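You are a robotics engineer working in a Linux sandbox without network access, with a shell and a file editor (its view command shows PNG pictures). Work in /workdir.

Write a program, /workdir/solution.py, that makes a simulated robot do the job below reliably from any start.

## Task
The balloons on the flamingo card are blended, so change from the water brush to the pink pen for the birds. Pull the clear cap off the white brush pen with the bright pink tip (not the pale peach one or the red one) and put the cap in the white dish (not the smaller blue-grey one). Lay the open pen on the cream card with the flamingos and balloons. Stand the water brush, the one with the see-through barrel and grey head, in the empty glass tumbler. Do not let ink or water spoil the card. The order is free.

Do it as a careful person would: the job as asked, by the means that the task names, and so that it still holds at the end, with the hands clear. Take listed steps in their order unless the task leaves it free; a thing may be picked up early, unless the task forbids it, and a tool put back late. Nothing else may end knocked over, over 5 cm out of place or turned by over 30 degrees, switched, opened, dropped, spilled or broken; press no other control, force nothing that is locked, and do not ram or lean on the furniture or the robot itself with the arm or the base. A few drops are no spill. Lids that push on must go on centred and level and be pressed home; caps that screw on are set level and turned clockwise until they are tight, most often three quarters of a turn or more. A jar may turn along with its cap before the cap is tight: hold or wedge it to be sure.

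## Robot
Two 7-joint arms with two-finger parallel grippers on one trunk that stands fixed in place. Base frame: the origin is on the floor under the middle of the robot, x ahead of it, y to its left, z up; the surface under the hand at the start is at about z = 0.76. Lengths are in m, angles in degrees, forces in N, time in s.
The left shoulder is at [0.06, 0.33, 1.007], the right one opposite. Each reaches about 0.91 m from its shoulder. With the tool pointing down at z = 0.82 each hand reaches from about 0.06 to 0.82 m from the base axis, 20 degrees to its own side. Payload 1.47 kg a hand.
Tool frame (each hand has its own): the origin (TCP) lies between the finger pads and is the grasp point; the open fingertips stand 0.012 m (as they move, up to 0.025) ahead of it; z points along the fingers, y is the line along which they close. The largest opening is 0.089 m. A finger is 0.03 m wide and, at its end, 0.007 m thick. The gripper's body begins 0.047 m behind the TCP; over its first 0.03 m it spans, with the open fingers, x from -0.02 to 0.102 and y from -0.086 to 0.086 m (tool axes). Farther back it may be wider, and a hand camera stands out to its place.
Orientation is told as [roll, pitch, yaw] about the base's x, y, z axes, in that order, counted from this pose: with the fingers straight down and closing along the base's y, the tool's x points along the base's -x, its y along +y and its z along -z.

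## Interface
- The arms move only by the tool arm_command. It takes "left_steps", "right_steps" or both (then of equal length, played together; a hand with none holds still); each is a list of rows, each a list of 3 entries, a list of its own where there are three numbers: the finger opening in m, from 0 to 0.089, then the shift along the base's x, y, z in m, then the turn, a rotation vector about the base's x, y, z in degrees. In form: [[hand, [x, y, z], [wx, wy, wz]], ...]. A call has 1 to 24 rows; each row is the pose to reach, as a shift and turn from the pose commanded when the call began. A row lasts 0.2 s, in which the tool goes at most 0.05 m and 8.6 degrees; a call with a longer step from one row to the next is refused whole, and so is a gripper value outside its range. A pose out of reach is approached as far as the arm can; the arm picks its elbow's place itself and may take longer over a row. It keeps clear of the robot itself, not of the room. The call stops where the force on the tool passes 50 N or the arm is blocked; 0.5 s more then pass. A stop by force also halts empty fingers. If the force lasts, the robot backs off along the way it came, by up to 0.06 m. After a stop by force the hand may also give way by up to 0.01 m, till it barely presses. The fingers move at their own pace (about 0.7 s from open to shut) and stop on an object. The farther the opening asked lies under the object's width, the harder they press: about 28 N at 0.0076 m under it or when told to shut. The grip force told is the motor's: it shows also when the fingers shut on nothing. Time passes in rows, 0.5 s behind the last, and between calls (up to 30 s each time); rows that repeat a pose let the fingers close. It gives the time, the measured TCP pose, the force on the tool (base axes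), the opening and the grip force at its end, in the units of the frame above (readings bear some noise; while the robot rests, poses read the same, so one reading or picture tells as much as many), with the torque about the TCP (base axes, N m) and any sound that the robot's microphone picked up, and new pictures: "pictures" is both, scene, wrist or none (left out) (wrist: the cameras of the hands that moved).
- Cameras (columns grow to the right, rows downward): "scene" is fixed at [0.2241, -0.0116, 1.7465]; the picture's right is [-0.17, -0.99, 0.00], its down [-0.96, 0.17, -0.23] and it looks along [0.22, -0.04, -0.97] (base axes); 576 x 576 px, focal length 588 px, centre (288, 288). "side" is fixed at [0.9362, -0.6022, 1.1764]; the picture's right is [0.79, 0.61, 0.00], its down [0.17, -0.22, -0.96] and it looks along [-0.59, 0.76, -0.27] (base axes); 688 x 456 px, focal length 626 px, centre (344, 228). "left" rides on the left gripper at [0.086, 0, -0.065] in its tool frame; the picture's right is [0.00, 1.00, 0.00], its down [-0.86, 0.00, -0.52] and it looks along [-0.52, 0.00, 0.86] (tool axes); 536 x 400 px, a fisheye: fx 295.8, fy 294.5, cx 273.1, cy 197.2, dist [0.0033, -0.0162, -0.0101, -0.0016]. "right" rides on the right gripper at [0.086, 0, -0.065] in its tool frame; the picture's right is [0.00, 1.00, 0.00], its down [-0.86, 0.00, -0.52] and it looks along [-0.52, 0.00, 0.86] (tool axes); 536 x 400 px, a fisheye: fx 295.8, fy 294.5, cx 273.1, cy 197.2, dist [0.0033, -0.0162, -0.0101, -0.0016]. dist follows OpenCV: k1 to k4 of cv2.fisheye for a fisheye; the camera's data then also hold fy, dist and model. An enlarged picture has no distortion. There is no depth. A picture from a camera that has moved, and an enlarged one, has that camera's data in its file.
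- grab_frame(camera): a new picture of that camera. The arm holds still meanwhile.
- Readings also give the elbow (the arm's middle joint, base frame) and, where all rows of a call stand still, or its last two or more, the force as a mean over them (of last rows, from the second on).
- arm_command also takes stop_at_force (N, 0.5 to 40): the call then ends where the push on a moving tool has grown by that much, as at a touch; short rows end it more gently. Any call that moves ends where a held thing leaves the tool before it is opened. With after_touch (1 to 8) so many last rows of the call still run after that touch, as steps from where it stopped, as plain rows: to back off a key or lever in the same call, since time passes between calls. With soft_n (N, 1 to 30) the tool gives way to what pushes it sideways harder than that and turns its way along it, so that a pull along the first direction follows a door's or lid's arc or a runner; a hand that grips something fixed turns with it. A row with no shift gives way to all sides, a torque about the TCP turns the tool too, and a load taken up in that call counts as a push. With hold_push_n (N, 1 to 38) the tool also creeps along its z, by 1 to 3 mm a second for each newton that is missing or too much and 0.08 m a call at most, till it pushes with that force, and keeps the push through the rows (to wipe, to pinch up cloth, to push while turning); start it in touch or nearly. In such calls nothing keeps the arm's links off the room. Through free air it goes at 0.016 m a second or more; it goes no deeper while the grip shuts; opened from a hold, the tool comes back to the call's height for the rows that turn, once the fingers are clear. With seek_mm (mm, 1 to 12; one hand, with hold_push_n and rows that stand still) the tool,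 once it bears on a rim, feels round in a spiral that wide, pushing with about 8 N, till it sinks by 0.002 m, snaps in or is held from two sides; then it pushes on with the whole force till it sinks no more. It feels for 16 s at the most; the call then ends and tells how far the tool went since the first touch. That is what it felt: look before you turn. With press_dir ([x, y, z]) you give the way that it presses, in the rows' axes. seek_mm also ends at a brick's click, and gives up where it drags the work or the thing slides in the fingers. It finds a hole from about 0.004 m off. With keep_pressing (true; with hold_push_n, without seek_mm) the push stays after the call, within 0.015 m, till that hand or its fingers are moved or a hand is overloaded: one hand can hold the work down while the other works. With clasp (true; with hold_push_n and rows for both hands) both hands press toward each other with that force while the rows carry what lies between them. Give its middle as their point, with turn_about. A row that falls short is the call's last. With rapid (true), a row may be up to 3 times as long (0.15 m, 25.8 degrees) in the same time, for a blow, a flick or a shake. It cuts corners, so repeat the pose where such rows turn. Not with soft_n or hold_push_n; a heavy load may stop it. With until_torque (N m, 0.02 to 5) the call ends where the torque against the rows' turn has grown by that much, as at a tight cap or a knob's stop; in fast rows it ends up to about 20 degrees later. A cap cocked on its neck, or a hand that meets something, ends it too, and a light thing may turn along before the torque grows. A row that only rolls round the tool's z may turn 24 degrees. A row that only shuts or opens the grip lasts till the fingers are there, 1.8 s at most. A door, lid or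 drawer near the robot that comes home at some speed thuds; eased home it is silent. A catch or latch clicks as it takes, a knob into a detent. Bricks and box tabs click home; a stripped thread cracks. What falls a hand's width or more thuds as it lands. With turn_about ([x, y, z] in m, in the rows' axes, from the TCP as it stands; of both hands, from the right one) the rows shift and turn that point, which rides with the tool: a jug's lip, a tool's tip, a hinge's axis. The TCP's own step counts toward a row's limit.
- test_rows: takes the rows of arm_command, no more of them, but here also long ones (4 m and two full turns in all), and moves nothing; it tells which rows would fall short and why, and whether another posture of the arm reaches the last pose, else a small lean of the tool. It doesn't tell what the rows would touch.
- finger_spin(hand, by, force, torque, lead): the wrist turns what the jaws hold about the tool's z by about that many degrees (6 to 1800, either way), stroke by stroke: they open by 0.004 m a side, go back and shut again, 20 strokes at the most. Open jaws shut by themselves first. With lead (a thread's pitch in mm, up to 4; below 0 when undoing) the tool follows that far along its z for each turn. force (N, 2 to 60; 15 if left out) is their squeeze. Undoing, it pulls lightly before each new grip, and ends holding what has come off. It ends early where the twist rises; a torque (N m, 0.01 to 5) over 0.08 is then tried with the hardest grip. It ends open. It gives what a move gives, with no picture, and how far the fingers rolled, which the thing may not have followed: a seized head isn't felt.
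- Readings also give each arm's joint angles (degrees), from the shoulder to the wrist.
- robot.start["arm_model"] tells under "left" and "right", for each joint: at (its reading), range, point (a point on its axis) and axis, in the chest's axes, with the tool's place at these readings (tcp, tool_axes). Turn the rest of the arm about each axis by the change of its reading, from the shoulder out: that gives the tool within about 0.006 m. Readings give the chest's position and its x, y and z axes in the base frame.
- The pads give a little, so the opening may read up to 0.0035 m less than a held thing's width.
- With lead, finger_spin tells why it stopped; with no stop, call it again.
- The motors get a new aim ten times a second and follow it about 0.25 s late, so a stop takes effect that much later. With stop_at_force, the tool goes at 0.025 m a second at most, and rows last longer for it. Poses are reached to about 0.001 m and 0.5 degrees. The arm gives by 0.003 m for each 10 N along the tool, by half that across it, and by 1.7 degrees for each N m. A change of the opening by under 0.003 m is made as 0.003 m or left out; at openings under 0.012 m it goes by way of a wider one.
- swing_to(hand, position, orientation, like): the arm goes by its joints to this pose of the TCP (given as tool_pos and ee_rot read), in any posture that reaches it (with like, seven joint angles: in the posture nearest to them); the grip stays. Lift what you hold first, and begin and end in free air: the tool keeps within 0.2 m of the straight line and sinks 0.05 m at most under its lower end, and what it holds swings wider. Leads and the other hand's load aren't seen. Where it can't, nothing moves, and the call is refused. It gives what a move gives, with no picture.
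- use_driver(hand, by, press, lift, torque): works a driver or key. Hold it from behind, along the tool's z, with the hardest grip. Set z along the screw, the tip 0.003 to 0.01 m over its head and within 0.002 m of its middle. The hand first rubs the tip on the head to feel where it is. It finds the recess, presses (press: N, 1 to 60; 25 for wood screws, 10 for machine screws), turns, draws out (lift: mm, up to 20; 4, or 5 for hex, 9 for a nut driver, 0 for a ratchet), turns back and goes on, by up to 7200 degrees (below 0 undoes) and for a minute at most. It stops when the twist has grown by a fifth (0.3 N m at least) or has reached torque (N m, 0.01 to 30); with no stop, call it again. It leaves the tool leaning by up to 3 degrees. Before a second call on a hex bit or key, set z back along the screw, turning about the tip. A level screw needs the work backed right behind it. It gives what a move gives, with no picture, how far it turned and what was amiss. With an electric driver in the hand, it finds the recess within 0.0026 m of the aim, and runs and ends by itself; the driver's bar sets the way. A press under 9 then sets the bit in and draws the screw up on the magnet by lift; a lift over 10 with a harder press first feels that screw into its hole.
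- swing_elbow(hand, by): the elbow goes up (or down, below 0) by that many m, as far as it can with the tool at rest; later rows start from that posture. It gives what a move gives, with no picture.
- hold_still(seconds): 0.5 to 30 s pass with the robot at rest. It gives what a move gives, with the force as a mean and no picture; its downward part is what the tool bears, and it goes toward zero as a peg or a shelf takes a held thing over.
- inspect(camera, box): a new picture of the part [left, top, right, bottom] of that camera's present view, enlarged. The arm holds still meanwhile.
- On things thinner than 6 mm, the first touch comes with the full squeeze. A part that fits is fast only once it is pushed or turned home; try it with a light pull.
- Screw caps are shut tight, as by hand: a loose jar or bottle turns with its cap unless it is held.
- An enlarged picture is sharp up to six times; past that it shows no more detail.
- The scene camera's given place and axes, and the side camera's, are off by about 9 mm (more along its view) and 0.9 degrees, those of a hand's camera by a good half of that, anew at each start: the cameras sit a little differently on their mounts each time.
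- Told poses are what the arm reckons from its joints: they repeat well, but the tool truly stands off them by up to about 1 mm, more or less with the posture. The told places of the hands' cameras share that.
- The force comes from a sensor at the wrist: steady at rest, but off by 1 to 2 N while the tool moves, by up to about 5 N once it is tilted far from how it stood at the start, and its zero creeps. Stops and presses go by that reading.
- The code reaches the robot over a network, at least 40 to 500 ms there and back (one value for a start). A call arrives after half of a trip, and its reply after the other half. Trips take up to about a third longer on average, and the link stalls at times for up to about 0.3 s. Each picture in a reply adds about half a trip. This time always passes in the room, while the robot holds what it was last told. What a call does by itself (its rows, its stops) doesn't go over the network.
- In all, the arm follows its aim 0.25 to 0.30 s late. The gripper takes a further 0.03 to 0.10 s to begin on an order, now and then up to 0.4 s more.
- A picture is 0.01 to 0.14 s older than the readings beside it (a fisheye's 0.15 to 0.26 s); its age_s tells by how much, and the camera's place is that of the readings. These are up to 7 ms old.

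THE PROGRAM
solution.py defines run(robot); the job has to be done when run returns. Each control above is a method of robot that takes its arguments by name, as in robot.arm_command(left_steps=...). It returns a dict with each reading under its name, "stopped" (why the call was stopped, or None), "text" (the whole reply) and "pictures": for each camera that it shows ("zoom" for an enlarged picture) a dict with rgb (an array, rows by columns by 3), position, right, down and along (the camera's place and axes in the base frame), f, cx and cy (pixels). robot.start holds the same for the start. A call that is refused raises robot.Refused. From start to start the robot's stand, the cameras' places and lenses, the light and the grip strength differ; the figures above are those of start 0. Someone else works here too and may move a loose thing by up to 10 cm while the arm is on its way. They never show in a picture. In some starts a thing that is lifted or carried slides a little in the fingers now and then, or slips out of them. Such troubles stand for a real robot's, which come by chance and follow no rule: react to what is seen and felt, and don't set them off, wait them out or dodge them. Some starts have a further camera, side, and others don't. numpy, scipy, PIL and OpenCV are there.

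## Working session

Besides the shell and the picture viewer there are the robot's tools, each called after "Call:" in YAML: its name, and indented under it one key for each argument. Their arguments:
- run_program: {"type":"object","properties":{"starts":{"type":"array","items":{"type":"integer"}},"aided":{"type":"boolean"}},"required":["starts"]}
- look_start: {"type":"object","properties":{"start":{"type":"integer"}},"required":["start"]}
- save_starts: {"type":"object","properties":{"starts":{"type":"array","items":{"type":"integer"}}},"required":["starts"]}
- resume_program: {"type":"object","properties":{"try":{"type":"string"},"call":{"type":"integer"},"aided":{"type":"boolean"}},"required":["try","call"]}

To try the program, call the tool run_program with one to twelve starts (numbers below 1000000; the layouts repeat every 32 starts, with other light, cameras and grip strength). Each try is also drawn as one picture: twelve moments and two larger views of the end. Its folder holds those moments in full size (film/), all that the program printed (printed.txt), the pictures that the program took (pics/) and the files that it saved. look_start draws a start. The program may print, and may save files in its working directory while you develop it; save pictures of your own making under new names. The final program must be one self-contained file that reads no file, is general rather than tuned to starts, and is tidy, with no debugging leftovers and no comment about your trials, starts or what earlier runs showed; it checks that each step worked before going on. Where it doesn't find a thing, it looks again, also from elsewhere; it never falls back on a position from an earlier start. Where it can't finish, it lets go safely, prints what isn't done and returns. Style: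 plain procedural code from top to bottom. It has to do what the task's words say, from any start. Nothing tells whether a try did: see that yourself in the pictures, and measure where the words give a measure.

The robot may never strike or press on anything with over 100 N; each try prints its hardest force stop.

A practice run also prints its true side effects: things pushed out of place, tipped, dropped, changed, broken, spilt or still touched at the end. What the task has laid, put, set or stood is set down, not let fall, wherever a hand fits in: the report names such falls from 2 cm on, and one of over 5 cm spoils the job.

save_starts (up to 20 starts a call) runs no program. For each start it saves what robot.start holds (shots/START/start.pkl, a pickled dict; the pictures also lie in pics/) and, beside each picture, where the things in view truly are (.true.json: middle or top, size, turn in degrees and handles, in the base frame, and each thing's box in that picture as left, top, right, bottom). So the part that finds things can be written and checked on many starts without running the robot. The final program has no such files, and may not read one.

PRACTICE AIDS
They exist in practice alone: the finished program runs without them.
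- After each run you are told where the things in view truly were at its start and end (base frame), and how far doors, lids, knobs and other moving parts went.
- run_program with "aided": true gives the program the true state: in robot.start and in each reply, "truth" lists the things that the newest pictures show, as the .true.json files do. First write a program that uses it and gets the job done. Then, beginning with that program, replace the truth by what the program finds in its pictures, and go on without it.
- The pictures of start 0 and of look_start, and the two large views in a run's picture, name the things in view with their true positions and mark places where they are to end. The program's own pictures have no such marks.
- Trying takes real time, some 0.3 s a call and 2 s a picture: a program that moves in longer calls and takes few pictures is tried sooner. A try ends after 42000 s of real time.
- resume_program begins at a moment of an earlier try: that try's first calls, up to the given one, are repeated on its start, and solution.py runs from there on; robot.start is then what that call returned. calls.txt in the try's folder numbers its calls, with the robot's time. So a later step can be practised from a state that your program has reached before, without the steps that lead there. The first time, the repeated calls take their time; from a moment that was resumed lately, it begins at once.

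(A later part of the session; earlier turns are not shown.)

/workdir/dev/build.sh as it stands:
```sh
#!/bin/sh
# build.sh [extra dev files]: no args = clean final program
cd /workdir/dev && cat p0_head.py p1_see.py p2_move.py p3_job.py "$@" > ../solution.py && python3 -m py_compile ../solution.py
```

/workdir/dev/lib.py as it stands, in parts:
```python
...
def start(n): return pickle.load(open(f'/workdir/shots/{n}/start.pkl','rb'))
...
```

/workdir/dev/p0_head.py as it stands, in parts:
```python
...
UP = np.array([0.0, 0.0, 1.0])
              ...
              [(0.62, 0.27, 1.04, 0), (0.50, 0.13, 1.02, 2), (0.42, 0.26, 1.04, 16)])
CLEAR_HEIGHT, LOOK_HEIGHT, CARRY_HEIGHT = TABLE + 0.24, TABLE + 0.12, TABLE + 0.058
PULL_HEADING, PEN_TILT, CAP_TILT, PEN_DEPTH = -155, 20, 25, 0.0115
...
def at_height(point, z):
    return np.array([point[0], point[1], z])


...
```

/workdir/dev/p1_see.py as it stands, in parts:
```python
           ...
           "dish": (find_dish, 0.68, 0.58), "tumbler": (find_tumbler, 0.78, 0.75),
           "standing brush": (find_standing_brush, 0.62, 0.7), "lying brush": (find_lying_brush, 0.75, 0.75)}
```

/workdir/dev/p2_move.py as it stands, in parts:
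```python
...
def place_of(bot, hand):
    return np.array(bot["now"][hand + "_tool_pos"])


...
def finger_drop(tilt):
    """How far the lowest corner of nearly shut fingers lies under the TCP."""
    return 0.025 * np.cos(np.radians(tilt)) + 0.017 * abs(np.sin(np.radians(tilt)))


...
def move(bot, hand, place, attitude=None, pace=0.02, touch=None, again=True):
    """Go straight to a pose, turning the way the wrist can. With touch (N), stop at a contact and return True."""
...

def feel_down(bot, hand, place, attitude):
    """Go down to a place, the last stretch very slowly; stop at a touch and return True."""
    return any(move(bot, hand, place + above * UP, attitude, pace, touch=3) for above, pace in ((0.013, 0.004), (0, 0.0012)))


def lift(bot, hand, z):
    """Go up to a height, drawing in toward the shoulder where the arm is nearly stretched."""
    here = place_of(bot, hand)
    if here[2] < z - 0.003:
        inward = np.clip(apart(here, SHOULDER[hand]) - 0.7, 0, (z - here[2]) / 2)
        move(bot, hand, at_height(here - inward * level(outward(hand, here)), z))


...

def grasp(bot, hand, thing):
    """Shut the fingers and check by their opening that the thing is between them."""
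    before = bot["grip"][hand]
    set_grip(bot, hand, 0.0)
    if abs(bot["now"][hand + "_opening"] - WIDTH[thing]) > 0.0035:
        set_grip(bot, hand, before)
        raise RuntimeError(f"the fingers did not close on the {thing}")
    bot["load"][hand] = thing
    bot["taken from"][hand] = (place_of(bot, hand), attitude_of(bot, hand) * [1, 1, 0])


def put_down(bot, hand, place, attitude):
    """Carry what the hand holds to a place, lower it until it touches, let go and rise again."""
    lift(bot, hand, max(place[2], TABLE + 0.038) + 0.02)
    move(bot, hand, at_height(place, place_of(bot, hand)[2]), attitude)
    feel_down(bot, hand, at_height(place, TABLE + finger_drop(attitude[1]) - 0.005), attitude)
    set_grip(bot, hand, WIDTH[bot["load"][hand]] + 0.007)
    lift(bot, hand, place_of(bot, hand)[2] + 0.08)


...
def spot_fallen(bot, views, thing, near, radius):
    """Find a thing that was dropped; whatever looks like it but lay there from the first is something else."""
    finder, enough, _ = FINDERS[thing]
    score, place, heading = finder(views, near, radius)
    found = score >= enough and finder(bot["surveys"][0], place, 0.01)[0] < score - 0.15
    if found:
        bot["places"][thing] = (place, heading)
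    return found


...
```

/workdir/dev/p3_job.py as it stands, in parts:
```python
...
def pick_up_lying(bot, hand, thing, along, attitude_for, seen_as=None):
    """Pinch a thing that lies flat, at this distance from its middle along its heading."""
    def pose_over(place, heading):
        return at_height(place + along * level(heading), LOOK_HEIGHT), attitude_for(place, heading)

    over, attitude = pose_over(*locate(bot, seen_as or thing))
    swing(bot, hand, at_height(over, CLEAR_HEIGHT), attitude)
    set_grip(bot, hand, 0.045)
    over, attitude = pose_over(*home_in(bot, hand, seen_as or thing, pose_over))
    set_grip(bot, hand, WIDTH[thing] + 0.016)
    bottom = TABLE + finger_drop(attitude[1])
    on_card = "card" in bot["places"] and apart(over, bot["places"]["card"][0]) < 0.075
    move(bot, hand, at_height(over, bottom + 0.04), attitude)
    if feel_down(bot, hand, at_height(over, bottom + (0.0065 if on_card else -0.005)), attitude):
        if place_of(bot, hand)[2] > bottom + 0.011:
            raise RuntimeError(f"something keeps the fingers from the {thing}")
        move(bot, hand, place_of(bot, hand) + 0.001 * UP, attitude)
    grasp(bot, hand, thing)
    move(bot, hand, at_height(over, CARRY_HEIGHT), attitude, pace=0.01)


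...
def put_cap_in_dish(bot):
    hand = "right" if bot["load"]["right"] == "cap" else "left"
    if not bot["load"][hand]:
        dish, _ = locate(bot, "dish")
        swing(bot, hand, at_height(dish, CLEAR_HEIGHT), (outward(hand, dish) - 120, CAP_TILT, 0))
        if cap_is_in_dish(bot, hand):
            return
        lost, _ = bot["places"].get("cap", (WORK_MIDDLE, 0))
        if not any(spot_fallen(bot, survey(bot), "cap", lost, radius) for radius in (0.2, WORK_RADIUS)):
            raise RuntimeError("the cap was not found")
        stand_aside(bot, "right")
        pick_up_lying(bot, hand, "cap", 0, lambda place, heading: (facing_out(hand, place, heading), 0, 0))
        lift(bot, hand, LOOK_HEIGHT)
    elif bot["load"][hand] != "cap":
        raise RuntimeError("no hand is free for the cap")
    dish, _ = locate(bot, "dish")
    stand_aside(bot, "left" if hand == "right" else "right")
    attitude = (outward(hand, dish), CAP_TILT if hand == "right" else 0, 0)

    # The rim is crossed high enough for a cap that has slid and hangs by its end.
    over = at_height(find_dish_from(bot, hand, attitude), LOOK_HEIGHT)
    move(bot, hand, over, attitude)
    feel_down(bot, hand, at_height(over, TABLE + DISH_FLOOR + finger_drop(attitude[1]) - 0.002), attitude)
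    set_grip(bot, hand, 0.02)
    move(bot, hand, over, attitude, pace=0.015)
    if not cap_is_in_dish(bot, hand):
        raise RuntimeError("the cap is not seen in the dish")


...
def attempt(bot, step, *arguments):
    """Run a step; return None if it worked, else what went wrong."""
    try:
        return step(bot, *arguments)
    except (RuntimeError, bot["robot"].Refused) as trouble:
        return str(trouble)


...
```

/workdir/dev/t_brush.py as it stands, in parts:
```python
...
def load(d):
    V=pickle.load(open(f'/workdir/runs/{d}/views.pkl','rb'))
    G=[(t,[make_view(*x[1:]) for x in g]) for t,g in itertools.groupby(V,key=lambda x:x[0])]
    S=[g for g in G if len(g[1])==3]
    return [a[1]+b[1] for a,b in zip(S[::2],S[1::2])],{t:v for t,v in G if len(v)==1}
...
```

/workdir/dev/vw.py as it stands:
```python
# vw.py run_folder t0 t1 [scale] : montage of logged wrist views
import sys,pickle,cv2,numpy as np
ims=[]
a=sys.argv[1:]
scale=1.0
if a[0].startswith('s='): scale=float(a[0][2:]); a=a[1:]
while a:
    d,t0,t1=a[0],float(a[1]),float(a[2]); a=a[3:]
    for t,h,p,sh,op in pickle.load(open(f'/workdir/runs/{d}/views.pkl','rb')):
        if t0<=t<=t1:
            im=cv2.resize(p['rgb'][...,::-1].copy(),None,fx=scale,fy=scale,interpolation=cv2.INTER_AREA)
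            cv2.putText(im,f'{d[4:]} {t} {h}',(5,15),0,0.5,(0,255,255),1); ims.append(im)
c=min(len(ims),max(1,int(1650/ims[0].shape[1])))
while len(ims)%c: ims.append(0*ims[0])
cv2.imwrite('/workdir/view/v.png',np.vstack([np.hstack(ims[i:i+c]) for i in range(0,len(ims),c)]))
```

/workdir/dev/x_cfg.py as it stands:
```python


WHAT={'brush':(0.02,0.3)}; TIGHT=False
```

```bash
cd /workdir
for s in 113 112 115 117 121 101; do echo $s; grep -E "in_tumbler 1|standing 6|lying|call [0-9]+ |grasp" runs/037_start$s/log.txt | cut -c1-130 | sed -n 5,12p; done; awk '$1>105 && $1<135' runs/037_start115/log.txt | cut -c1-140;  awk '$1>105 && $1<135' runs/037_start117/log.txt | cut -c1-140; python3 dev/vw.py 037_start115 110 135 037_start117 110 135 037_start121 110 135
```

```text
113
87.4 fit lying_brush_shape 6 0.95 [ 0.613 -0.141  0.769] 12.0
87.4 fit lying_brush_shape 6 0.31 [ 0.618 -0.128  0.769] 137.0
120.2 fit lying_brush_shape 1 0.9 [ 0.603 -0.142  0.769] 12.0
134.1 grasp brush 0.0144 20.8 [-0.4, -0.2, -0.1]
163.6 fit in_tumbler 1 0.77
112
85.2 fit lying_brush_shape 6 0.91 [ 0.549 -0.106  0.769] 136.0
85.2 fit lying_brush_shape 6 0.07 [ 0.555 -0.113  0.769] 90.0
117.1 fit lying_brush_shape 1 0.95 [ 0.55  -0.105  0.769] 135.0
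131.5 grasp brush 0.0145 28.0 [0.4, 0.3, 0.3]
159.1 fit in_tumbler 1 0.69
115
86.8 fit lying_brush_shape 6 0.94 [ 0.582 -0.115  0.769] 248.0
86.8 fit lying_brush_shape 6 0.11 [ 0.592 -0.125  0.769] 321.0
123.5 fit lying_brush_shape 1 0.93 [ 0.58  -0.114  0.769] 248.0
130.3   call 65 None stopped in row 3 (right hand): the force on the tool passed its limit at 61 N (the readings are from after th
144.6 fit in_tumbler 1 0.56
148.5 fit in_tumbler 1 0.56
168.3 fit lying_brush_shape 6 0.88 [ 0.618 -0.069  0.769] 72.0
168.3 fit lying_brush_shape 6 0.44 [ 0.631 -0.071  0.769] 98.0
117
89.4 fit lying_brush_shape 6 0.89 [ 0.537 -0.127  0.769] 191.0
89.4 fit lying_brush_shape 6 0.38 [ 0.534 -0.137  0.769] 14.0
121.7 fit lying_brush_shape 1 0.85 [ 0.545 -0.129  0.769] 195.0
140.6 fit in_tumbler 1 0.54
144.6 fit in_tumbler 1 0.53
166.4 fit lying_brush_shape 6 0.91 [ 0.538 -0.127  0.769] 191.0
166.4 fit lying_brush_shape 6 0.38 [ 0.534 -0.137  0.769] 14.0
197.1 fit lying_brush_shape 1 0.84 [ 0.545 -0.129  0.769] 195.0
121
85.8 fit lying_brush_shape 6 0.96 [0.583 0.007 0.769] 128.0
85.8 fit lying_brush_shape 6 0.09 [0.589 0.018 0.769] 43.0
117.6 fit lying_brush_shape 1 0.87 [ 0.611 -0.032  0.769] 304.0
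128.4 fit lying_brush_shape 1 0.94 [0.582 0.011 0.769] 127.0
138.2 fit lying_brush_shape 1 0.86 [0.587 0.006 0.769] 127.0
152.1 grasp brush 0.0144 27.4 [-0.3, 0.1, -0.1]
179.8 fit in_tumbler 1 0.73
101
88.8 fit lying_brush_shape 6 0.94 [ 0.613 -0.104  0.769] 330.0
88.8 fit lying_brush_shape 6 0.49 [ 0.611 -0.099  0.769] 295.0
122.6 fit lying_brush_shape 1 0.88 [ 0.608 -0.101  0.769] 330.0
135.7 grasp brush 0.0144 27.6 [0.3, -0.3, 0.4]
165.4 fit in_tumbler 1 0.71
111.3   left [0.451 0.55  1.05 ] [-111.    0.    0.]  e 0.9 [ -22   -6   -7  110   -1   76 -140] 0.0889 
118.5   right [ 0.57  -0.143  1.   ] [-112.   -0.   -0.]  e 0.3 [ 25  13  -6  95   2  72 131] 0.0889 
122.4   right [ 0.57  -0.143  0.879] [-112.    0.    0.]  e 0.8 [ 25  19  -5 107   2  54 131] 0.0452 
123.5 fit lying_brush_shape 1 0.93 [ 0.58  -0.114  0.769] 248.0
130.3   call 65 None stopped in row 3 (right hand): the force on the tool passed its limit at 61 N (the readings are from after the stop); t
131.5 !! move the right arm was stopped stopped in row 3 (right hand): the force on the tool passed its limit at 61 N (the reading
131.5 !! move the right arm was stopped stopped in row 3 (right hand): the force on the tool passed its limit at 61 N (the reading
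131.5 == stand_brush_in_tumbler the right arm was stopped call 65
134.0   right [ 0.574 -0.136  1.   ] [-111.   -1.   -1.]  e 0.9 [ 25  14  -5  94   3  72 130] 0.0307 
113.8   left [0.451 0.55  1.05 ] [-110.   -0.    0.]  e 0.7 [ -23   -6   -6  110   -1   76 -139] 0.0888 
116.0   right [ 0.507 -0.134  1.   ] [-169.   -0.    0.]  e 1.0 [  32    2   -9  109    0   69 -168] 0.0888 
120.6   right [ 0.507 -0.133  0.88 ] [-169.   -0.    0.]  e 0.5 [  31   10   -8  120    2   50 -168] 0.0448 
121.7 fit lying_brush_shape 1 0.85 [ 0.545 -0.129  0.769] 195.0
128.4   right [ 0.515 -0.137  0.825] [-165.    0.   -0.]  e 0.8 [  29   16   -6  122    3   42 -174] 0.0308 
130.6   right [ 0.516 -0.137  0.805] [-165.    0.   -0.] T e 12.5 [  29   19   -6  122    3   40 -174] 0.0308 
130.6 == stand_brush_in_tumbler something keeps the fingers from the brush call 65
133.6   right [ 0.515 -0.137  1.001] [-165.    0.   -0.]  e 0.8 [  28    4   -5  107    0   70 -172] 0.0308 
```

View /workdir/view/v.png

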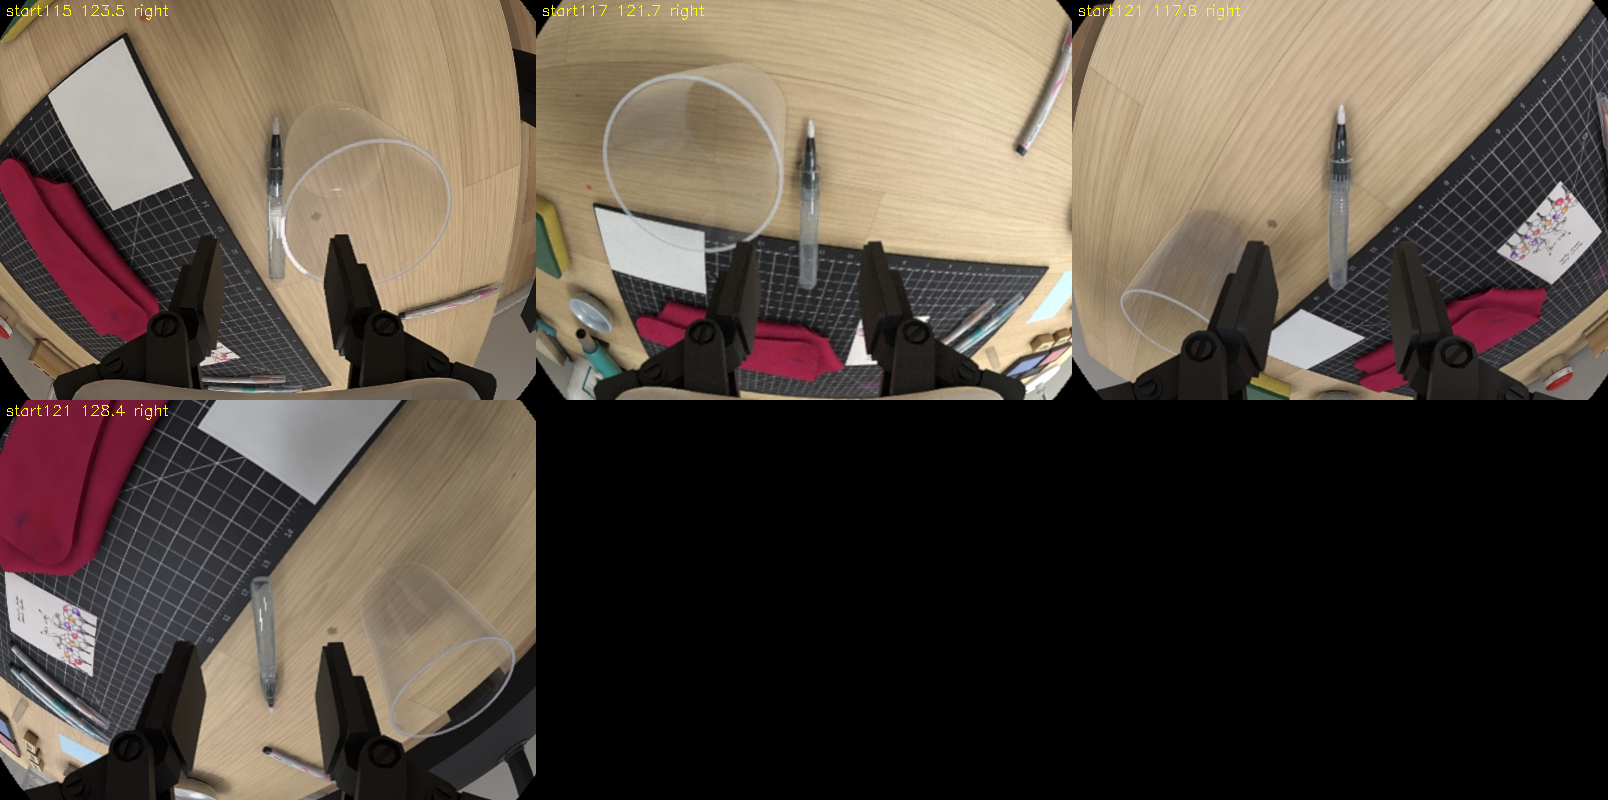

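```bash
cd /workdir; python3 - <<'E'
s=open('/workdir/dev/p3_job.py').read()
s=s.replace('''    move(bot, hand, at_height(over, bottom + 0.04), attitude)
''','''    move(bot, hand, over, attitude)
''')
open('/workdir/dev/p3_job.py','w').write(s)
m=open('/workdir/dev/p2_move.py').read()
m=m.replace('< score - 0.15','< score - 0.3')
open('/workdir/dev/p2_move.py','w').write(m)
E
sed -i 's/"lying brush": (find_lying_brush, 0.75, 0.75)/"lying brush": (find_lying_brush, 0.86, 0.78)/' dev/p1_see.py
sed -i 's/TABLE + 0.24, TABLE + 0.12, TABLE + 0.058/TABLE + 0.24, TABLE + 0.125, TABLE + 0.058/' dev/p0_head.py
echo "

WHAT={'capped':(0.01,0.09),'open':(0.02,0.27)}; TIGHT=False" > dev/x_cfg.py; dev/build.sh trace.py x_cfg.py x_force.py
```

```text
(no output)
```

Call:
run_program:
  starts: [113,112,115,117,121]
  aided: true

```text
start 113: the program ran to its end; ended at 302 s after 155 calls; force stops 0; side effects: none; picture: runs/038_start113/film.png
truly, at the start (base frame, m): foxglove brush pen middle [0.384, 0.044, 0.765], turned -90.0 degrees; flamingo card middle [0.719, 0.002, 0.765], its own corners [[0.657, 0.035, 0.765], [0.668, -0.047, 0.765], [0.78, -0.031, 0.765], [0.769, 0.05, 0.765]], 100% lying open; water brush middle [0.615, -0.105, 0.813], turned -90.0 degrees; tumbler middle [0.475, -0.19, 0.806], turned -90.0 degrees; brush head middle [0.615, -0.105, 0.881], turned -90.0 degrees; pen cap middle [0.33, 0.055, 0.766], turned -90.0 degrees; bead dish middle [0.475, 0.21, 0.776], turned -90.0 degrees; blank white card middle [0.617, -0.266, 0.765], its own corners [[0.575, -0.322, 0.765], [0.657, -0.323, 0.765], [0.659, -0.21, 0.765], [0.577, -0.209, 0.765]], 100% lying open
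truly, at the end (base frame, m): foxglove brush pen middle [0.721, 0.002, 0.77], turned 98.0 degrees; flamingo card middle [0.719, 0.002, 0.765], its own corners [[0.657, 0.035, 0.765], [0.668, -0.047, 0.765], [0.78, -0.031, 0.765], [0.769, 0.05, 0.765]], 100% lying open; water brush middle [0.474, -0.19, 0.82], turned -90.0 degrees; tumbler middle [0.475, -0.19, 0.806], turned -90.0 degrees; gift box lid middle [0.635, 0.43, 0.788], turned -94.0 degrees; sponge middle [0.63, -0.425, 0.776]; gift box middle [0.635, 0.43, 0.776], turned -94.0 degrees; brush head middle [0.474, -0.19, 0.888], turned -90.0 degrees; measuring jug middle [0.77, 0.68, 0.832], turned 10.0 degrees; rubber stamp middle [0.755, 0.51, 0.772], turned -86.0 degrees; embossing folder middle [0.771, -0.7, 0.813], turned to -0.0 degrees (shut 0.0, open 104.0); rubber stamp middle [0.755, 0.435, 0.772], turned -91.0 degrees; press bed middle [0.775, -0.7, 0.807], slid to 0.0 (shut 0.0, open 0.235); blue card middle [0.635, 0.285, 0.76], its own corners [[0.576, 0.322, 0.76], [0.581, 0.24, 0.76], [0.694, 0.248, 0.76], [0.689, 0.33, 0.76]], 100% lying open; blank white card middle [0.617, -0.266, 0.765], its own corners [[0.575, -0.322, 0.765], [0.657, -0.323, 0.765], [0.659, -0.21, 0.765], [0.577, -0.209, 0.765]], 100% lying open; bead dish middle [0.479, 0.208, 0.776], turned -90.0 degrees
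truly, parts that move: embossing folder turns from 0 (shut) to 104 (open) degrees: -0 at the start, -0 to -0 on the way, -0 at the end; press bed slides from 0 (shut) to 235 (open) mm: 0 at the start, 0 to 0 on the way, 0 at the end
{'capped': 0.06, 'open': 0.09}
['the pen slipped out of the left hand', 'the pen slipped out of the left hand']

start 112: the program ran to its end; ended at 219 s after 118 calls; force stops 0; side effects: none; picture: runs/038_start112/film.png
truly, at the start (base frame, m): foxglove brush pen middle [0.434, 0.044, 0.765], turned -90.0 degrees; flamingo card middle [0.769, 0.002, 0.765], its own corners [[0.707, 0.035, 0.765], [0.718, -0.047, 0.765], [0.83, -0.031, 0.765], [0.819, 0.05, 0.765]], 100% lying open; water brush middle [0.665, -0.105, 0.813], turned -90.0 degrees; tumbler middle [0.525, -0.19, 0.806], turned -90.0 degrees; pen cap middle [0.38, 0.055, 0.766], turned -90.0 degrees; bead dish middle [0.525, 0.21, 0.776], turned -90.0 degrees; brush head middle [0.665, -0.105, 0.881], turned -90.0 degrees
truly, at the end (base frame, m): foxglove brush pen middle [0.769, 0.002, 0.77], turned -179.0 degrees; flamingo card middle [0.769, 0.002, 0.765], its own corners [[0.707, 0.035, 0.765], [0.718, -0.047, 0.765], [0.831, -0.031, 0.765], [0.819, 0.05, 0.765]], 100% lying open; water brush middle [0.522, -0.19, 0.82], turned -90.0 degrees; tumbler middle [0.525, -0.19, 0.806], turned -90.0 degrees; gift box lid middle [0.685, 0.43, 0.788], turned -94.0 degrees; sponge middle [0.68, -0.425, 0.776]; gift box middle [0.685, 0.43, 0.776], turned -94.0 degrees; brush head middle [0.522, -0.19, 0.888], turned -90.0 degrees; measuring jug middle [0.82, 0.68, 0.832], turned 10.0 degrees; bead dish middle [0.529, 0.207, 0.776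], turned -90.0 degrees; pen cap middle [0.526, 0.207, 0.772], turned 142.0 degrees
{'capped': 0.07, 'open': 0.25}
['the pen slipped out of the left hand']

start 115: the program ran to its end; ended at 289 s after 155 calls; force stops 0; side effects: none; picture: runs/038_start115/film.png
truly, at the start (base frame, m): foxglove brush pen middle [0.434, 0.094, 0.765], turned -90.0 degrees; flamingo card middle [0.769, 0.052, 0.765], its own corners [[0.707, 0.085, 0.765], [0.718, 0.003, 0.765], [0.83, 0.019, 0.765], [0.819, 0.1, 0.765]], 100% lying open; water brush middle [0.665, -0.055, 0.813], turned -90.0 degrees; tumbler middle [0.525, -0.14, 0.806], turned -90.0 degrees; brush head middle [0.665, -0.055, 0.881], turned -90.0 degrees; pen cap middle [0.38, 0.105, 0.766], turned -90.0 degrees; blank white card middle [0.667, -0.216, 0.765], its own corners [[0.625, -0.272, 0.765], [0.707, -0.273, 0.765], [0.709, -0.16, 0.765], [0.627, -0.159, 0.765]], 100% lying open; bead dish middle [0.525, 0.26, 0.776], turned -90.0 degrees; sponge middle [0.68, -0.375, 0.776]
truly, at the end (base frame, m): foxglove brush pen middle [0.77, 0.053, 0.77], turned -173.0 degrees; flamingo card middle [0.769, 0.052, 0.765], its own corners [[0.707, 0.085, 0.765], [0.718, 0.004, 0.765], [0.83, 0.019, 0.765], [0.819, 0.1, 0.765]], 100% lying open; water brush middle [0.526, -0.14, 0.82], turned -90.0 degrees; tumbler middle [0.525, -0.14, 0.806], turned -90.0 degrees; gift box middle [0.685, 0.48, 0.776], turned -94.0 degrees; sponge middle [0.68, -0.375, 0.776]; bead dish middle [0.525, 0.26, 0.776], turned -90.0 degrees; pen cap middle [0.522, 0.256, 0.772], turned 143.0 degrees; blue card middle [0.685, 0.335, 0.76], its own corners [[0.626, 0.372, 0.76], [0.631, 0.29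, 0.76], [0.744, 0.298, 0.76], [0.739, 0.38, 0.76]], 100% lying open; brush head middle [0.526, -0.14, 0.888], turned -90.0 degrees
{'capped': 0.04, 'open': 0.16}
['the pen slipped out of the left hand', 'the pen slipped out of the left hand']

start 117: the program ran to its end; ended at 300 s after 155 calls; force stops 0; side effects: none; picture: runs/038_start117/film.png
truly, at the start (base frame, m): foxglove brush pen middle [0.384, 0.044, 0.765], turned -90.0 degrees; flamingo card middle [0.719, 0.002, 0.765], its own corners [[0.657, 0.035, 0.765], [0.668, -0.047, 0.765], [0.78, -0.031, 0.765], [0.769, 0.05, 0.765]], 100% lying open; water brush middle [0.615, -0.105, 0.813], turned -90.0 degrees; tumbler middle [0.475, -0.19, 0.806], turned -90.0 degrees; brush head middle [0.615, -0.105, 0.881], turned -90.0 degrees; pen cap middle [0.33, 0.055, 0.766], turned -90.0 degrees; blank white card middle [0.617, -0.266, 0.765], its own corners [[0.575, -0.322, 0.765], [0.657, -0.323, 0.765], [0.659, -0.21, 0.765], [0.577, -0.209, 0.765]], 100% lying open; bead dish middle [0.475, 0.21, 0.776], turned -90.0 degrees; sponge middle [0.63, -0.425, 0.776]; pen cap middle [0.636, 0.146, 0.771], turned -105.0 degrees; pen cap middle [0.646, 0.1, 0.771], turned -103.0 degrees; terry cloth middle [0.744, -0.168, 0.772], its own corners [[0.756, -0.073, 0.768], [0.729, -0.219, 0.768], [0.731, -0.302, 0.772], [0.704, -0.091, 0.781]], 52% lying open
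truly, at the end (base frame, m): foxglove brush pen middle [0.72, 0.002, 0.77], turned 17.0 degrees; flamingo card middle [0.719, 0.002, 0.765], its own corners [[0.657, 0.034, 0.765], [0.669, -0.047, 0.765], [0.781, -0.03, 0.765], [0.769, 0.051, 0.765]], 100% lying open; water brush middle [0.473, -0.19, 0.82], turned -89.0 degrees; tumbler middle [0.475, -0.19, 0.806], turned -90.0 degrees; gift box lid middle [0.635, 0.43, 0.788], turned -94.0 degrees; sponge middle [0.63, -0.425, 0.776]; gift box middle [0.635, 0.43, 0.776], turned -94.0 degrees; brush head middle [0.473, -0.19, 0.888], turned -89.0 degrees; embossing folder middle [0.771, -0.7, 0.813], turned to -0.0 degrees (shut 0.0, open 104.0); press bed middle [0.775, -0.7, 0.807], slid to 0.0 (shut 0.0, open 0.235); blue card middle [0.635, 0.285, 0.76], its own corners [[0.576, 0.322, 0.76], [0.581, 0.24, 0.76], [0.694, 0.248, 0.76], [0.689, 0.33, 0.76]], 100% lying open; blank white card middle [0.617, -0.266, 0.765], its own corners [[0.575, -0.322, 0.765], [0.657, -0.323, 0.765], [0.659, -0.21, 0.765], [0.577, -0.209, 0.765]], 100% lying open; bead dish middle [0.478, 0.208, 0.776], turned -90.0 degrees; pen cap middle [0.475, 0.206, 0.772], turned -34.0 degrees; ink mixing dish middle [0.755, -0.385, 0.773], turned -90.0 degrees
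truly, parts that move: embossing folder turns from 0 (shut) to 104 (open) degrees: -0 at the start, -0 to -0 on the way, -0 at the end; press bed slides from 0 (shut) to 235 (open) mm: 0 at the start, 0 to 0 on the way, 0 at the end
{'capped': 0.05, 'open': 0.17}
['the pen slipped out of the left hand', 'the pen slipped out of the left hand']

start 121: the program ran to its end; ended at 296 s after 155 calls; force stops 0; side effects: none; picture: runs/038_start121/film.png
truly, at the start (base frame, m): foxglove brush pen middle [0.434, 0.144, 0.765], turned -90.0 degrees; flamingo card middle [0.769, 0.102, 0.765], its own corners [[0.707, 0.135, 0.765], [0.718, 0.053, 0.765], [0.83, 0.069, 0.765], [0.819, 0.15, 0.765]], 100% lying open; water brush middle [0.665, -0.005, 0.813], turned -90.0 degrees; tumbler middle [0.525, -0.09, 0.806], turned -90.0 degrees; pen cap middle [0.38, 0.155, 0.766], turned -90.0 degrees; bead dish middle [0.525, 0.31, 0.776], turned -90.0 degrees; brush head middle [0.665, -0.005, 0.881], turned -90.0 degrees; pen cap middle [0.686, 0.246, 0.771], turned -105.0 degrees; pen cap middle [0.696, 0.2, 0.771], turned -103.0 degrees; pen cap middle [0.703, 0.254, 0.771], turned 72.0 degrees
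truly, at the end (base frame, m): foxglove brush pen middle [0.769, 0.102, 0.77], turned -83.0 degrees; flamingo card middle [0.769, 0.102, 0.765], its own corners [[0.707, 0.135, 0.765], [0.718, 0.053, 0.765], [0.83, 0.069, 0.765], [0.819, 0.15, 0.765]], 100% lying open; water brush middle [0.525, -0.091, 0.82], turned -90.0 degrees; tumbler middle [0.525, -0.09, 0.806], turned -90.0 degrees; gift box lid middle [0.685, 0.53, 0.788], turned -94.0 degrees; gift box middle [0.685, 0.53, 0.776], turned -94.0 degrees; bead dish middle [0.522, 0.312, 0.776], turned -90.0 degrees; pen cap middle [0.522, 0.309, 0.772], turned -50.0 degrees; blue card middle [0.685, 0.385, 0.76], its own corners [[0.626, 0.422, 0.76], [0.631, 0.34, 0.76], [0.744, 0.348, 0.76], [0.739, 0.43, 0.76]], 100% lying open; sponge middle [0.68, -0.325, 0.776]; embossing folder middle [0.821, -0.6, 0.813], turned to -0.0 degrees (shut 0.0, open 104.0); press bed middle [0.825, -0.6, 0.807], slid to 0.0 (shut 0.0, open 0.235)
truly, parts that move: embossing folder turns from 0 (shut) to 104 (open) degrees: -0 at the start, -0 to -0 on the way, -0 at the end; press bed slides from 0 (shut) to 235 (open) mm: 0 at the start, 0 to 0 on the way, 0 at the end; heat tool switch slides from 0 (shut) to 8 (open) mm: 0 at the start, 0 to 0 on the way, 0 at the end
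{'capped': 0.06, 'open': 0.11}
['the pen slipped out of the left hand', 'the pen slipped out of the left hand']
```

```bash
cd /workdir; for s in 113 112 117 121; do grep -E "dish_shape 1|uneven" runs/038_start$s/log.txt; done; sed -n '/FORCED DROP capped/,/== pull_cap_off None/p' runs/038_start113/log.txt | cut -c1-130;  sed -n '/FORCED DROP open/,/== lay_pen_on_card None/p' runs/038_start113/log.txt | cut -c1-130
```

```text
189.3 fit dish_shape 1 0.8 [0.474 0.21  0.791] 0.0
205.7 fit dish_shape 1 0.95 [0.478 0.207 0.791] 0.0
207.3 fit uneven 1 0.043
196.9 fit dish_shape 1 0.83 [0.526 0.211 0.791] 0.0
212.6 fit dish_shape 1 0.94 [0.529 0.208 0.791] 0.0
214.0 fit uneven 1 0.043
188.6 fit dish_shape 1 0.82 [0.475 0.211 0.791] 0.0
205.2 fit dish_shape 1 0.94 [0.478 0.209 0.791] 0.0
206.8 fit uneven 1 0.039
187.7 fit dish_shape 1 0.83 [0.527 0.31  0.791] 0.0
203.5 fit dish_shape 1 0.95 [0.523 0.313 0.791] 0.0
204.9 fit uneven 1 0.054
103.5 ** FORCED DROP capped [0.438 0.053 0.818]
106.6 !! move the pen slipped out of the left hand 
106.6 == pull_cap_off the pen slipped out of the left hand call 55
109.0   right [ 0.45  -0.549  1.05 ] [-16.  -0.   0.]  e 0.7 [-28  -6  -2 110   0  76 -14] 0.0345 
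111.2   left [0.467 0.127 0.916] [-155.   20.   30.]  e 0.5 [ -22    1   34  129   42   57 -174] 0.0 
113.1   left [0.468 0.128 1.   ] [-155.   20.   30.]  e 0.4 [ -22   -6   31  122   41   70 -168] 0.0 
114.8   left [0.45  0.551 1.05 ] [-99.   0.   0.]  e 1.4 [ -30   -6    0  110    0   76 -129] 0.0 
114.8 == clear_hands None call 59
117.2   right [ 0.476 -0.25   1.04 ] [25. -0.  0.]  e 0.3 [ 10 -11   0 116   0  74 -14] 0.0345 
119.8   left [0.477 0.072 0.999] [-155.   20.    0.]  e 1.9 [  16   13   10   95   13   85 -132] 0.0 
124.4   left [0.477 0.07  0.885] [-155.   20.    0.]  e 0.2 [  16   19   10  106   13   69 -135] 0.0453 
125.5 fit pen_shape 1 0.96 [0.417 0.041 0.767] 192.0
129.6   left [0.441 0.047 0.886] [-168.   20.    0.]  e 1.0 [  18   17   13  108   10   70 -141] 0.0453 
130.8 fit pen_shape 1 0.97 [0.417 0.041 0.767] 192.0
136.0   left [0.441 0.045 0.884] [-168.   20.    0.]  e 0.8 [  18   18   13  108   10   70 -141] 0.0264 
141.3   left [0.442 0.045 0.797] [-168.   20.   -0.]  e 0.7 [  19   26   14  112    9   58 -142] 0.0264 
143.9   left [0.442 0.046 0.789] [-168.   20.   -0.] T e 4.5 [  19   27   13  112    9   57 -142] 0.0264 
145.0   left [0.442 0.046 0.79 ] [-168.   20.    0.]  e 0.3 [  18   27   14  112    9   56 -143] 0.0264 
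146.7 grasp pen 0.0096 20.5 [0.0, -0.1, 0.1]
148.2   left [0.441 0.046 0.818] [-168.   20.   -0.]  e 0.4 [  18   24   14  111    9   61 -142] 0.0096 
150.3   left [0.454 0.059 0.818] [-155.   20.   30.]  e 0.5 [ -16   18   40  132   44   34 -175] 0.0096 
152.6   right [ 0.382 -0.1    0.981] [25. 10. 30.]  e 0.5 [ 20 -21   1 142  37  57 -22] 0.0345 
154.1   right [ 0.374 -0.059  0.912] [25. 25. 30.]  e 0.4 [ 32 -19   5 155  66  25 -39] 0.0345 
155.8   right [ 0.402 -0.002  0.842] [25. 25. 30.]  e 0.6 [ 37   4   7 142  92  16 -61] 0.0345 
157.0 fit pen_tip_shape 1 0.96 [0.433 0.041 0.804] 8.0
158.7   right [0.399 0.001 0.832] [25. 25. 30.]  e 0.3 [ 37   6   8 141  96  16 -65] 0.0345 
160.2   right [0.392 0.014 0.806] [25. 25. 30.]  e 0.7 [ 38  11   8 138 109  15 -77] 0.0345 
161.9 grasp cap 0.0123 20.5 [0.2, -0.4, 0.5]
164.9   left [0.454 0.054 0.808] [-155.   20.   30.]  e 0.9 [ -15   20   40  132   44   32 -175] 0.0237 
166.4 grasp pen 0.0099 20.9 [0.0, 0.2, 0.1]
166.4   call 88 pop None 0.0099 0.0123
168.7 pull 0.03 -0.1 pop None {'left': 'pen', 'right': 'cap'}
171.1 pull 0.04 0.2 None None {'left': 'pen', 'right': 'cap'}
171.1 == pull_cap_off None call 89
177.1 ** FORCED DROP open [0.584 0.046 0.818]
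179.3 !! move the pen slipped out of the left hand 
179.3 == lay_pen_on_card the pen slipped out of the left hand call 92
182.3   left [0.639 0.024 1.   ] [-6. 20. -0.]  e 0.9 [ 55  24 -30  89   6  50  20] 0.0 
185.0   left [0.45 0.55 1.05] [51.  0.  0.]  e 0.2 [-27  -6  -2 110   0  76  22] 0.0 
185.0 == clear_hands None call 94
188.1   right [0.442 0.173 0.885] [53. 25. -0.]  e 0.3 [ 65  22 -12 112  11  22  -8] 0.012 
189.3 fit dish_shape 1 0.8 [0.474 0.21  0.791] 0.0
191.2   right [0.475 0.21  0.884] [53. 25. -0.]  e 1.0 [ 62  31 -11  99  12  26  -8] 0.012 
196.1   right [0.474 0.21  0.808] [53. 25. -0.]  e 0.5 [ 61  39  -9 100  15  17 -11] 0.012 
199.4   right [0.474 0.21  0.796] [53. 25.  0.]  e 1.1 [ 60  40  -8 100  16  15 -12] 0.012 
203.1   right [0.474 0.209 0.884] [53. 25. -0.]  e 1.2 [ 63  31 -11  99  12  26  -8] 0.0201 
204.6   right [0.443 0.17  0.884] [53. 25.  0.]  e 1.3 [ 64  22 -12 112  11  21  -8] 0.0201 
205.7 fit dish_shape 1 0.95 [0.478 0.207 0.791] 0.0
207.3 fit uneven 1 0.043
207.3 == put_cap_in_dish None call 107
209.8   right [0.444 0.17  1.001] [53. 25.  0.]  e 1.0 [ 65  14 -13 104   6  38  -4] 0.0201 
213.3   right [ 0.45  -0.549  1.05 ] [-29.  -0.   0.]  e 0.7 [-28  -6  -1 110   0  76   0] 0.0201 
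213.3 == clear_hands None call 109
219.4   left [0.62  0.269 1.04 ] [-156.   -0.   -0.]  e 0.9 [  -7   18   16   83   -5   80 -147] 0.0888 
222.3   left [0.5  0.13 1.02] [-170.    2.   -0.]  e 0.3 [  13    2   11  105    0   74 -146] 0.0888 
226.0   left [0.42 0.26 1.04] [-157.   16.   -0.]  e 0.2 [  26  -11  -18  114    5   90 -149] 0.0888 
233.9   right [ 0.62 -0.27  1.04] [156.   0.  -0.]  e 0.4 [  -7   18   16   83   -5   80 -147] 0.0888 
237.5   right [ 0.5  -0.13  1.02] [170.   2.  -0.]  e 0.5 [  16    2    7  105    1   74 -146] 0.0888 
241.1   right [ 0.42 -0.26  1.04] [157.  16.   0.]  e 0.6 [  26  -11  -18  114    5   89 -149] 0.0888 
242.3 fit pen_shape 6 0.97 [0.6   0.048 0.767] 336.0
253.2   right [ 0.449 -0.551  1.051] [110.   0.  -0.]  e 1.3 [ -22   -6   -7  110    0   76 -140] 0.0888 
257.9   left [0.577 0.058 1.   ] [-24.  20.   0.]  e 0.4 [ 23   7   5 110  -3  43   6] 0.0888 
261.8   left [0.577 0.058 0.885] [-24.  20.  -0.]  e 0.4 [ 24  16   4 119  -5  26   8] 0.0447 
263.0 fit pen_shape 1 0.97 [0.599 0.045 0.767] 335.0
267.9   left [0.576 0.056 0.885] [-25.  20.   0.]  e 0.4 [ 24  16   5 119  -6  26   8] 0.0261 
273.2   left [0.576 0.055 0.797] [-25.  20.  -0.]  e 0.4 [ 25  26   3 121  -8  14  10] 0.0261 
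275.2   left [0.576 0.055 0.793] [-25.  20.  -0.] T e 9.2 [ 25  27   3 120  -8  13  10] 0.0261 
276.4   left [0.576 0.056 0.794] [-25.  20.   0.]  e 0.4 [ 26  26   2 121  -9  13  10] 0.0261 
277.9 grasp pen 0.0096 20.6 [-0.2, -0.4, 0.0]
279.4   left [0.576 0.055 0.818] [-25.  20.  -0.]  e 0.3 [ 24  24   4 120  -7  16   9] 0.0096 
280.5   left [0.576 0.056 0.818] [-26.  20.  -0.]  e 0.6 [ 23  24   5 120  -7  16   7] 0.0096 
282.8   left [ 0.694 -0.     0.819] [ 9. 20.  0.]  e 0.6 [ 39  48 -12  78  -7  40  46] 0.0096 
284.0 fit card_shape 1 0.75 [0.72  0.002 0.765] 8.0
286.4   left [ 0.695 -0.002  0.818] [ 8. 20.  0.]  e 0.5 [ 38  48 -11  78  -7  40  44] 0.0096 
287.9   left [ 0.695 -0.002  0.809] [ 8. 20.  0.]  e 0.7 [ 38  49 -11  78  -7  39  45] 0.0096 
291.0   left [ 0.695 -0.002  0.797] [ 8. 20.  0.]  e 0.5 [ 38  50 -11  78  -7  38  45] 0.0096 
295.0   left [ 0.695 -0.002  0.871] [ 9. 20.  0.]  e 0.7 [ 39  44 -11  76  -7  45  44] 0.0168 
296.2 fit pen_shape 1 0.96 [0.722 0.002 0.767] 8.0
296.2 == lay_pen_on_card None call 153
```

```bash
cd /workdir; python3 - <<'E'
m=open('dev/p2_move.py').read()
old=m[m.index('def feel_down'):m.index('def lift(')]
new='''def feel_down(bot, hand, place, attitude):
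    """Go down to a place, the last stretch very slowly; at a touch, stop and ease off."""
    for above, pace in ((0.013, 0.005), (0, 0.0012)):
        if move(bot, hand, place + above * UP, attitude, pace, touch=3):
            move(bot, hand, place_of(bot, hand) + 0.001 * UP, attitude)
            return


'''
m=m.replace(old,new); open('dev/p2_move.py','w').write(m)
s=open('dev/p3_job.py').read()
old=s[s.index('    if feel_down(bot, hand, at_height(over, bottom'):s.index('    grasp(bot, hand, thing)')]
new='''    feel_down(bot, hand, at_height(over, bottom + (0.0065 if on_card else -0.005)), attitude)
    if place_of(bot, hand)[2] > bottom + 0.012:
        raise RuntimeError(f"something keeps the fingers from the {thing}")
'''
s=s.replace(old,new)
s=s.replace("finger_drop(attitude[1]) - 0.002), attitude)","finger_drop(attitude[1]) - 0.005), attitude)")
open('dev/p3_job.py','w').write(s)
E
cat > dev/x_res104.py <<'E'


# ---- DEV: resume 018_start104 call 78 (real cap slide)
def _run(robot):
    V=_pk.load(open('/workdir/runs/018_start104/views.pkl','rb')) if False else None
    bot={"robot":robot,"now":robot.start,"grip":{"left":robot.start["left_opening"],"right":0.0},"load":{"left":None,"right":"cap"},
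         "taken from":{},"shift":SHIFT,"places":{"dish":(np.array([.525,.31,.791]),0),"tumbler":(np.array([.525,-.09,.85]),0)},"surveys":[],"uncapped":True}
    for _ in range(2):
        r=attempt(bot,put_cap_in_dish); attempt(bot,clear_hands)
        if r is None: break
E
python3 - <<'E'
import pickle
V=pickle.load(open('/workdir/runs/018_start104/views.pkl','rb'))
d={h:[round(float(x),5) for x in sh] for t,h,p,sh,op in V}
open('/workdir/dev/x_res104.py','a').write(f"SHIFT={{k:np.array(v) for k,v in {d}.items()}}\n")
E
dev/build.sh trace.py x_res104.py
```

```text
(no output)
```

Call:
resume_program:
  try: "runs/018_start104"
  call: 78

```text
start 104: the program ran to its end; ended at 174 s after 16 calls; force stops 0; side effects: none; picture: runs/039_start104/film.png
truly, at the start (base frame, m): foxglove brush pen middle [0.434, 0.144, 0.765], turned -90.0 degrees; flamingo card middle [0.769, 0.102, 0.765], its own corners [[0.707, 0.135, 0.765], [0.718, 0.053, 0.765], [0.83, 0.069, 0.765], [0.819, 0.15, 0.765]], 100% lying open; water brush middle [0.665, -0.005, 0.813], turned -90.0 degrees; tumbler middle [0.525, -0.09, 0.806], turned -90.0 degrees; pen cap middle [0.38, 0.155, 0.766], turned -90.0 degrees; brush head middle [0.665, -0.005, 0.881], turned -90.0 degrees; bead dish middle [0.525, 0.31, 0.776], turned -90.0 degrees
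truly, at the end (base frame, m): foxglove brush pen middle [0.769, 0.103, 0.77], turned 176.0 degrees; flamingo card middle [0.769, 0.102, 0.765], its own corners [[0.707, 0.135, 0.765], [0.719, 0.053, 0.765], [0.831, 0.069, 0.765], [0.819, 0.15, 0.765]], 100% lying open; water brush middle [0.524, -0.093, 0.82], turned -90.0 degrees; tumbler middle [0.525, -0.09, 0.806], turned -90.0 degrees; gift box lid middle [0.685, 0.53, 0.788], turned -94.0 degrees; gift box middle [0.685, 0.53, 0.776], turned -94.0 degrees; pen cap middle [0.53, 0.316, 0.772], turned 146.0 degrees; bead dish middle [0.525, 0.31, 0.776], turned -90.0 degrees; blue card middle [0.685, 0.385, 0.76], its own corners [[0.626, 0.422, 0.76], [0.631, 0.34, 0.76], [0.744, 0.348, 0.76], [0.739, 0.43, 0.76]], 100% lying open; sponge middle [0.68, -0.325, 0.776]; embossing folder middle [0.821, -0.6, 0.813], turned to -0.0 degrees (shut 0.0, open 104.0); press bed middle [0.825, -0.6, 0.807], slid to 0.0 (shut 0.0, open 0.235)
truly, parts that move: embossing folder turns from 0 (shut) to 104 (open) degrees: -0 at the start, -0 to -0 on the way, -0 at the end; press bed slides from 0 (shut) to 235 (open) mm: 0 at the start, 0 to 0 on the way, 0 at the end
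```

```bash
cd /workdir; cut -c1-130 runs/039_start104/log.txt; awk '$1>140 && $1<153' runs/018_start104/log.txt | cut -c1-130;  python3 dev/vw.py 039_start104 0 999 018_start104 140 160
```

```text
149.1   right [0.496 0.27  0.885] [54. 25.  0.]  e 0.1 [ 64  43 -14  79  16  34  -9] 0.0116 
150.2 fit dish_shape 1 0.83 [0.526 0.311 0.791] 0.0
152.0   right [0.526 0.311 0.884] [54. 25.  0.]  e 0.6 [ 61  57 -14  55  15  45  -6] 0.0116 
156.1   right [0.525 0.311 0.805] [54. 25.  0.]  e 0.6 [ 61  63 -12  57  15  36  -7] 0.0116 
159.0   right [0.526 0.311 0.796] [54. 25.  0.] T e 4.5 [ 60  64 -12  57  15  36  -7] 0.0116 
160.0   right [0.526 0.311 0.797] [54. 25.  0.]  e 0.2 [ 60  63 -12  57  15  36  -7] 0.0116 
163.5   right [0.525 0.311 0.885] [54. 25.  0.]  e 0.7 [ 60  56 -12  56  13  44  -6] 0.0204 
165.0   right [0.496 0.27  0.885] [54. 25.  0.]  e 0.9 [ 63  43 -12  79  14  34  -8] 0.0204 
166.1 fit dish_shape 1 0.94 [0.526 0.311 0.791] 0.0
167.6 fit uneven 1 0.051
167.6 == put_cap_in_dish None call 14
170.0   right [0.472 0.236 1.   ] [54. 25.  0.]  e 0.5 [ 65  28 -14  84   9  44  -5] 0.0204 
173.5   right [ 0.45 -0.55  1.05] [-29.   0.   0.]  e 0.4 [-27  -6  -2 110   0  76   0] 0.0204 
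173.5 == clear_hands None call 16
144.0   left [0.754 0.1   1.001] [ 8. 20. -0.]  e 0.9 [ 29  42 -15  58   1  63  27] 0.0168 
146.0   left [0.45 0.55 1.05] [56.  0. -0.]  e 0.4 [-28  -6  -1 110   0  76  26] 0.0168 
148.5   right [0.44  0.15  0.834] [54. 25. -0.]  e 0.6 [ 66  26 -13 118  22  13 -19] 0.0116 
151.1   right [0.521 0.308 0.836] [54. 25.  0.]  e 1.0 [ 62  59 -13  60  17  38  -8] 0.0116 
152.3 fit dish_shape 1 0.92 [0.558 0.367 0.791] 0.0
```

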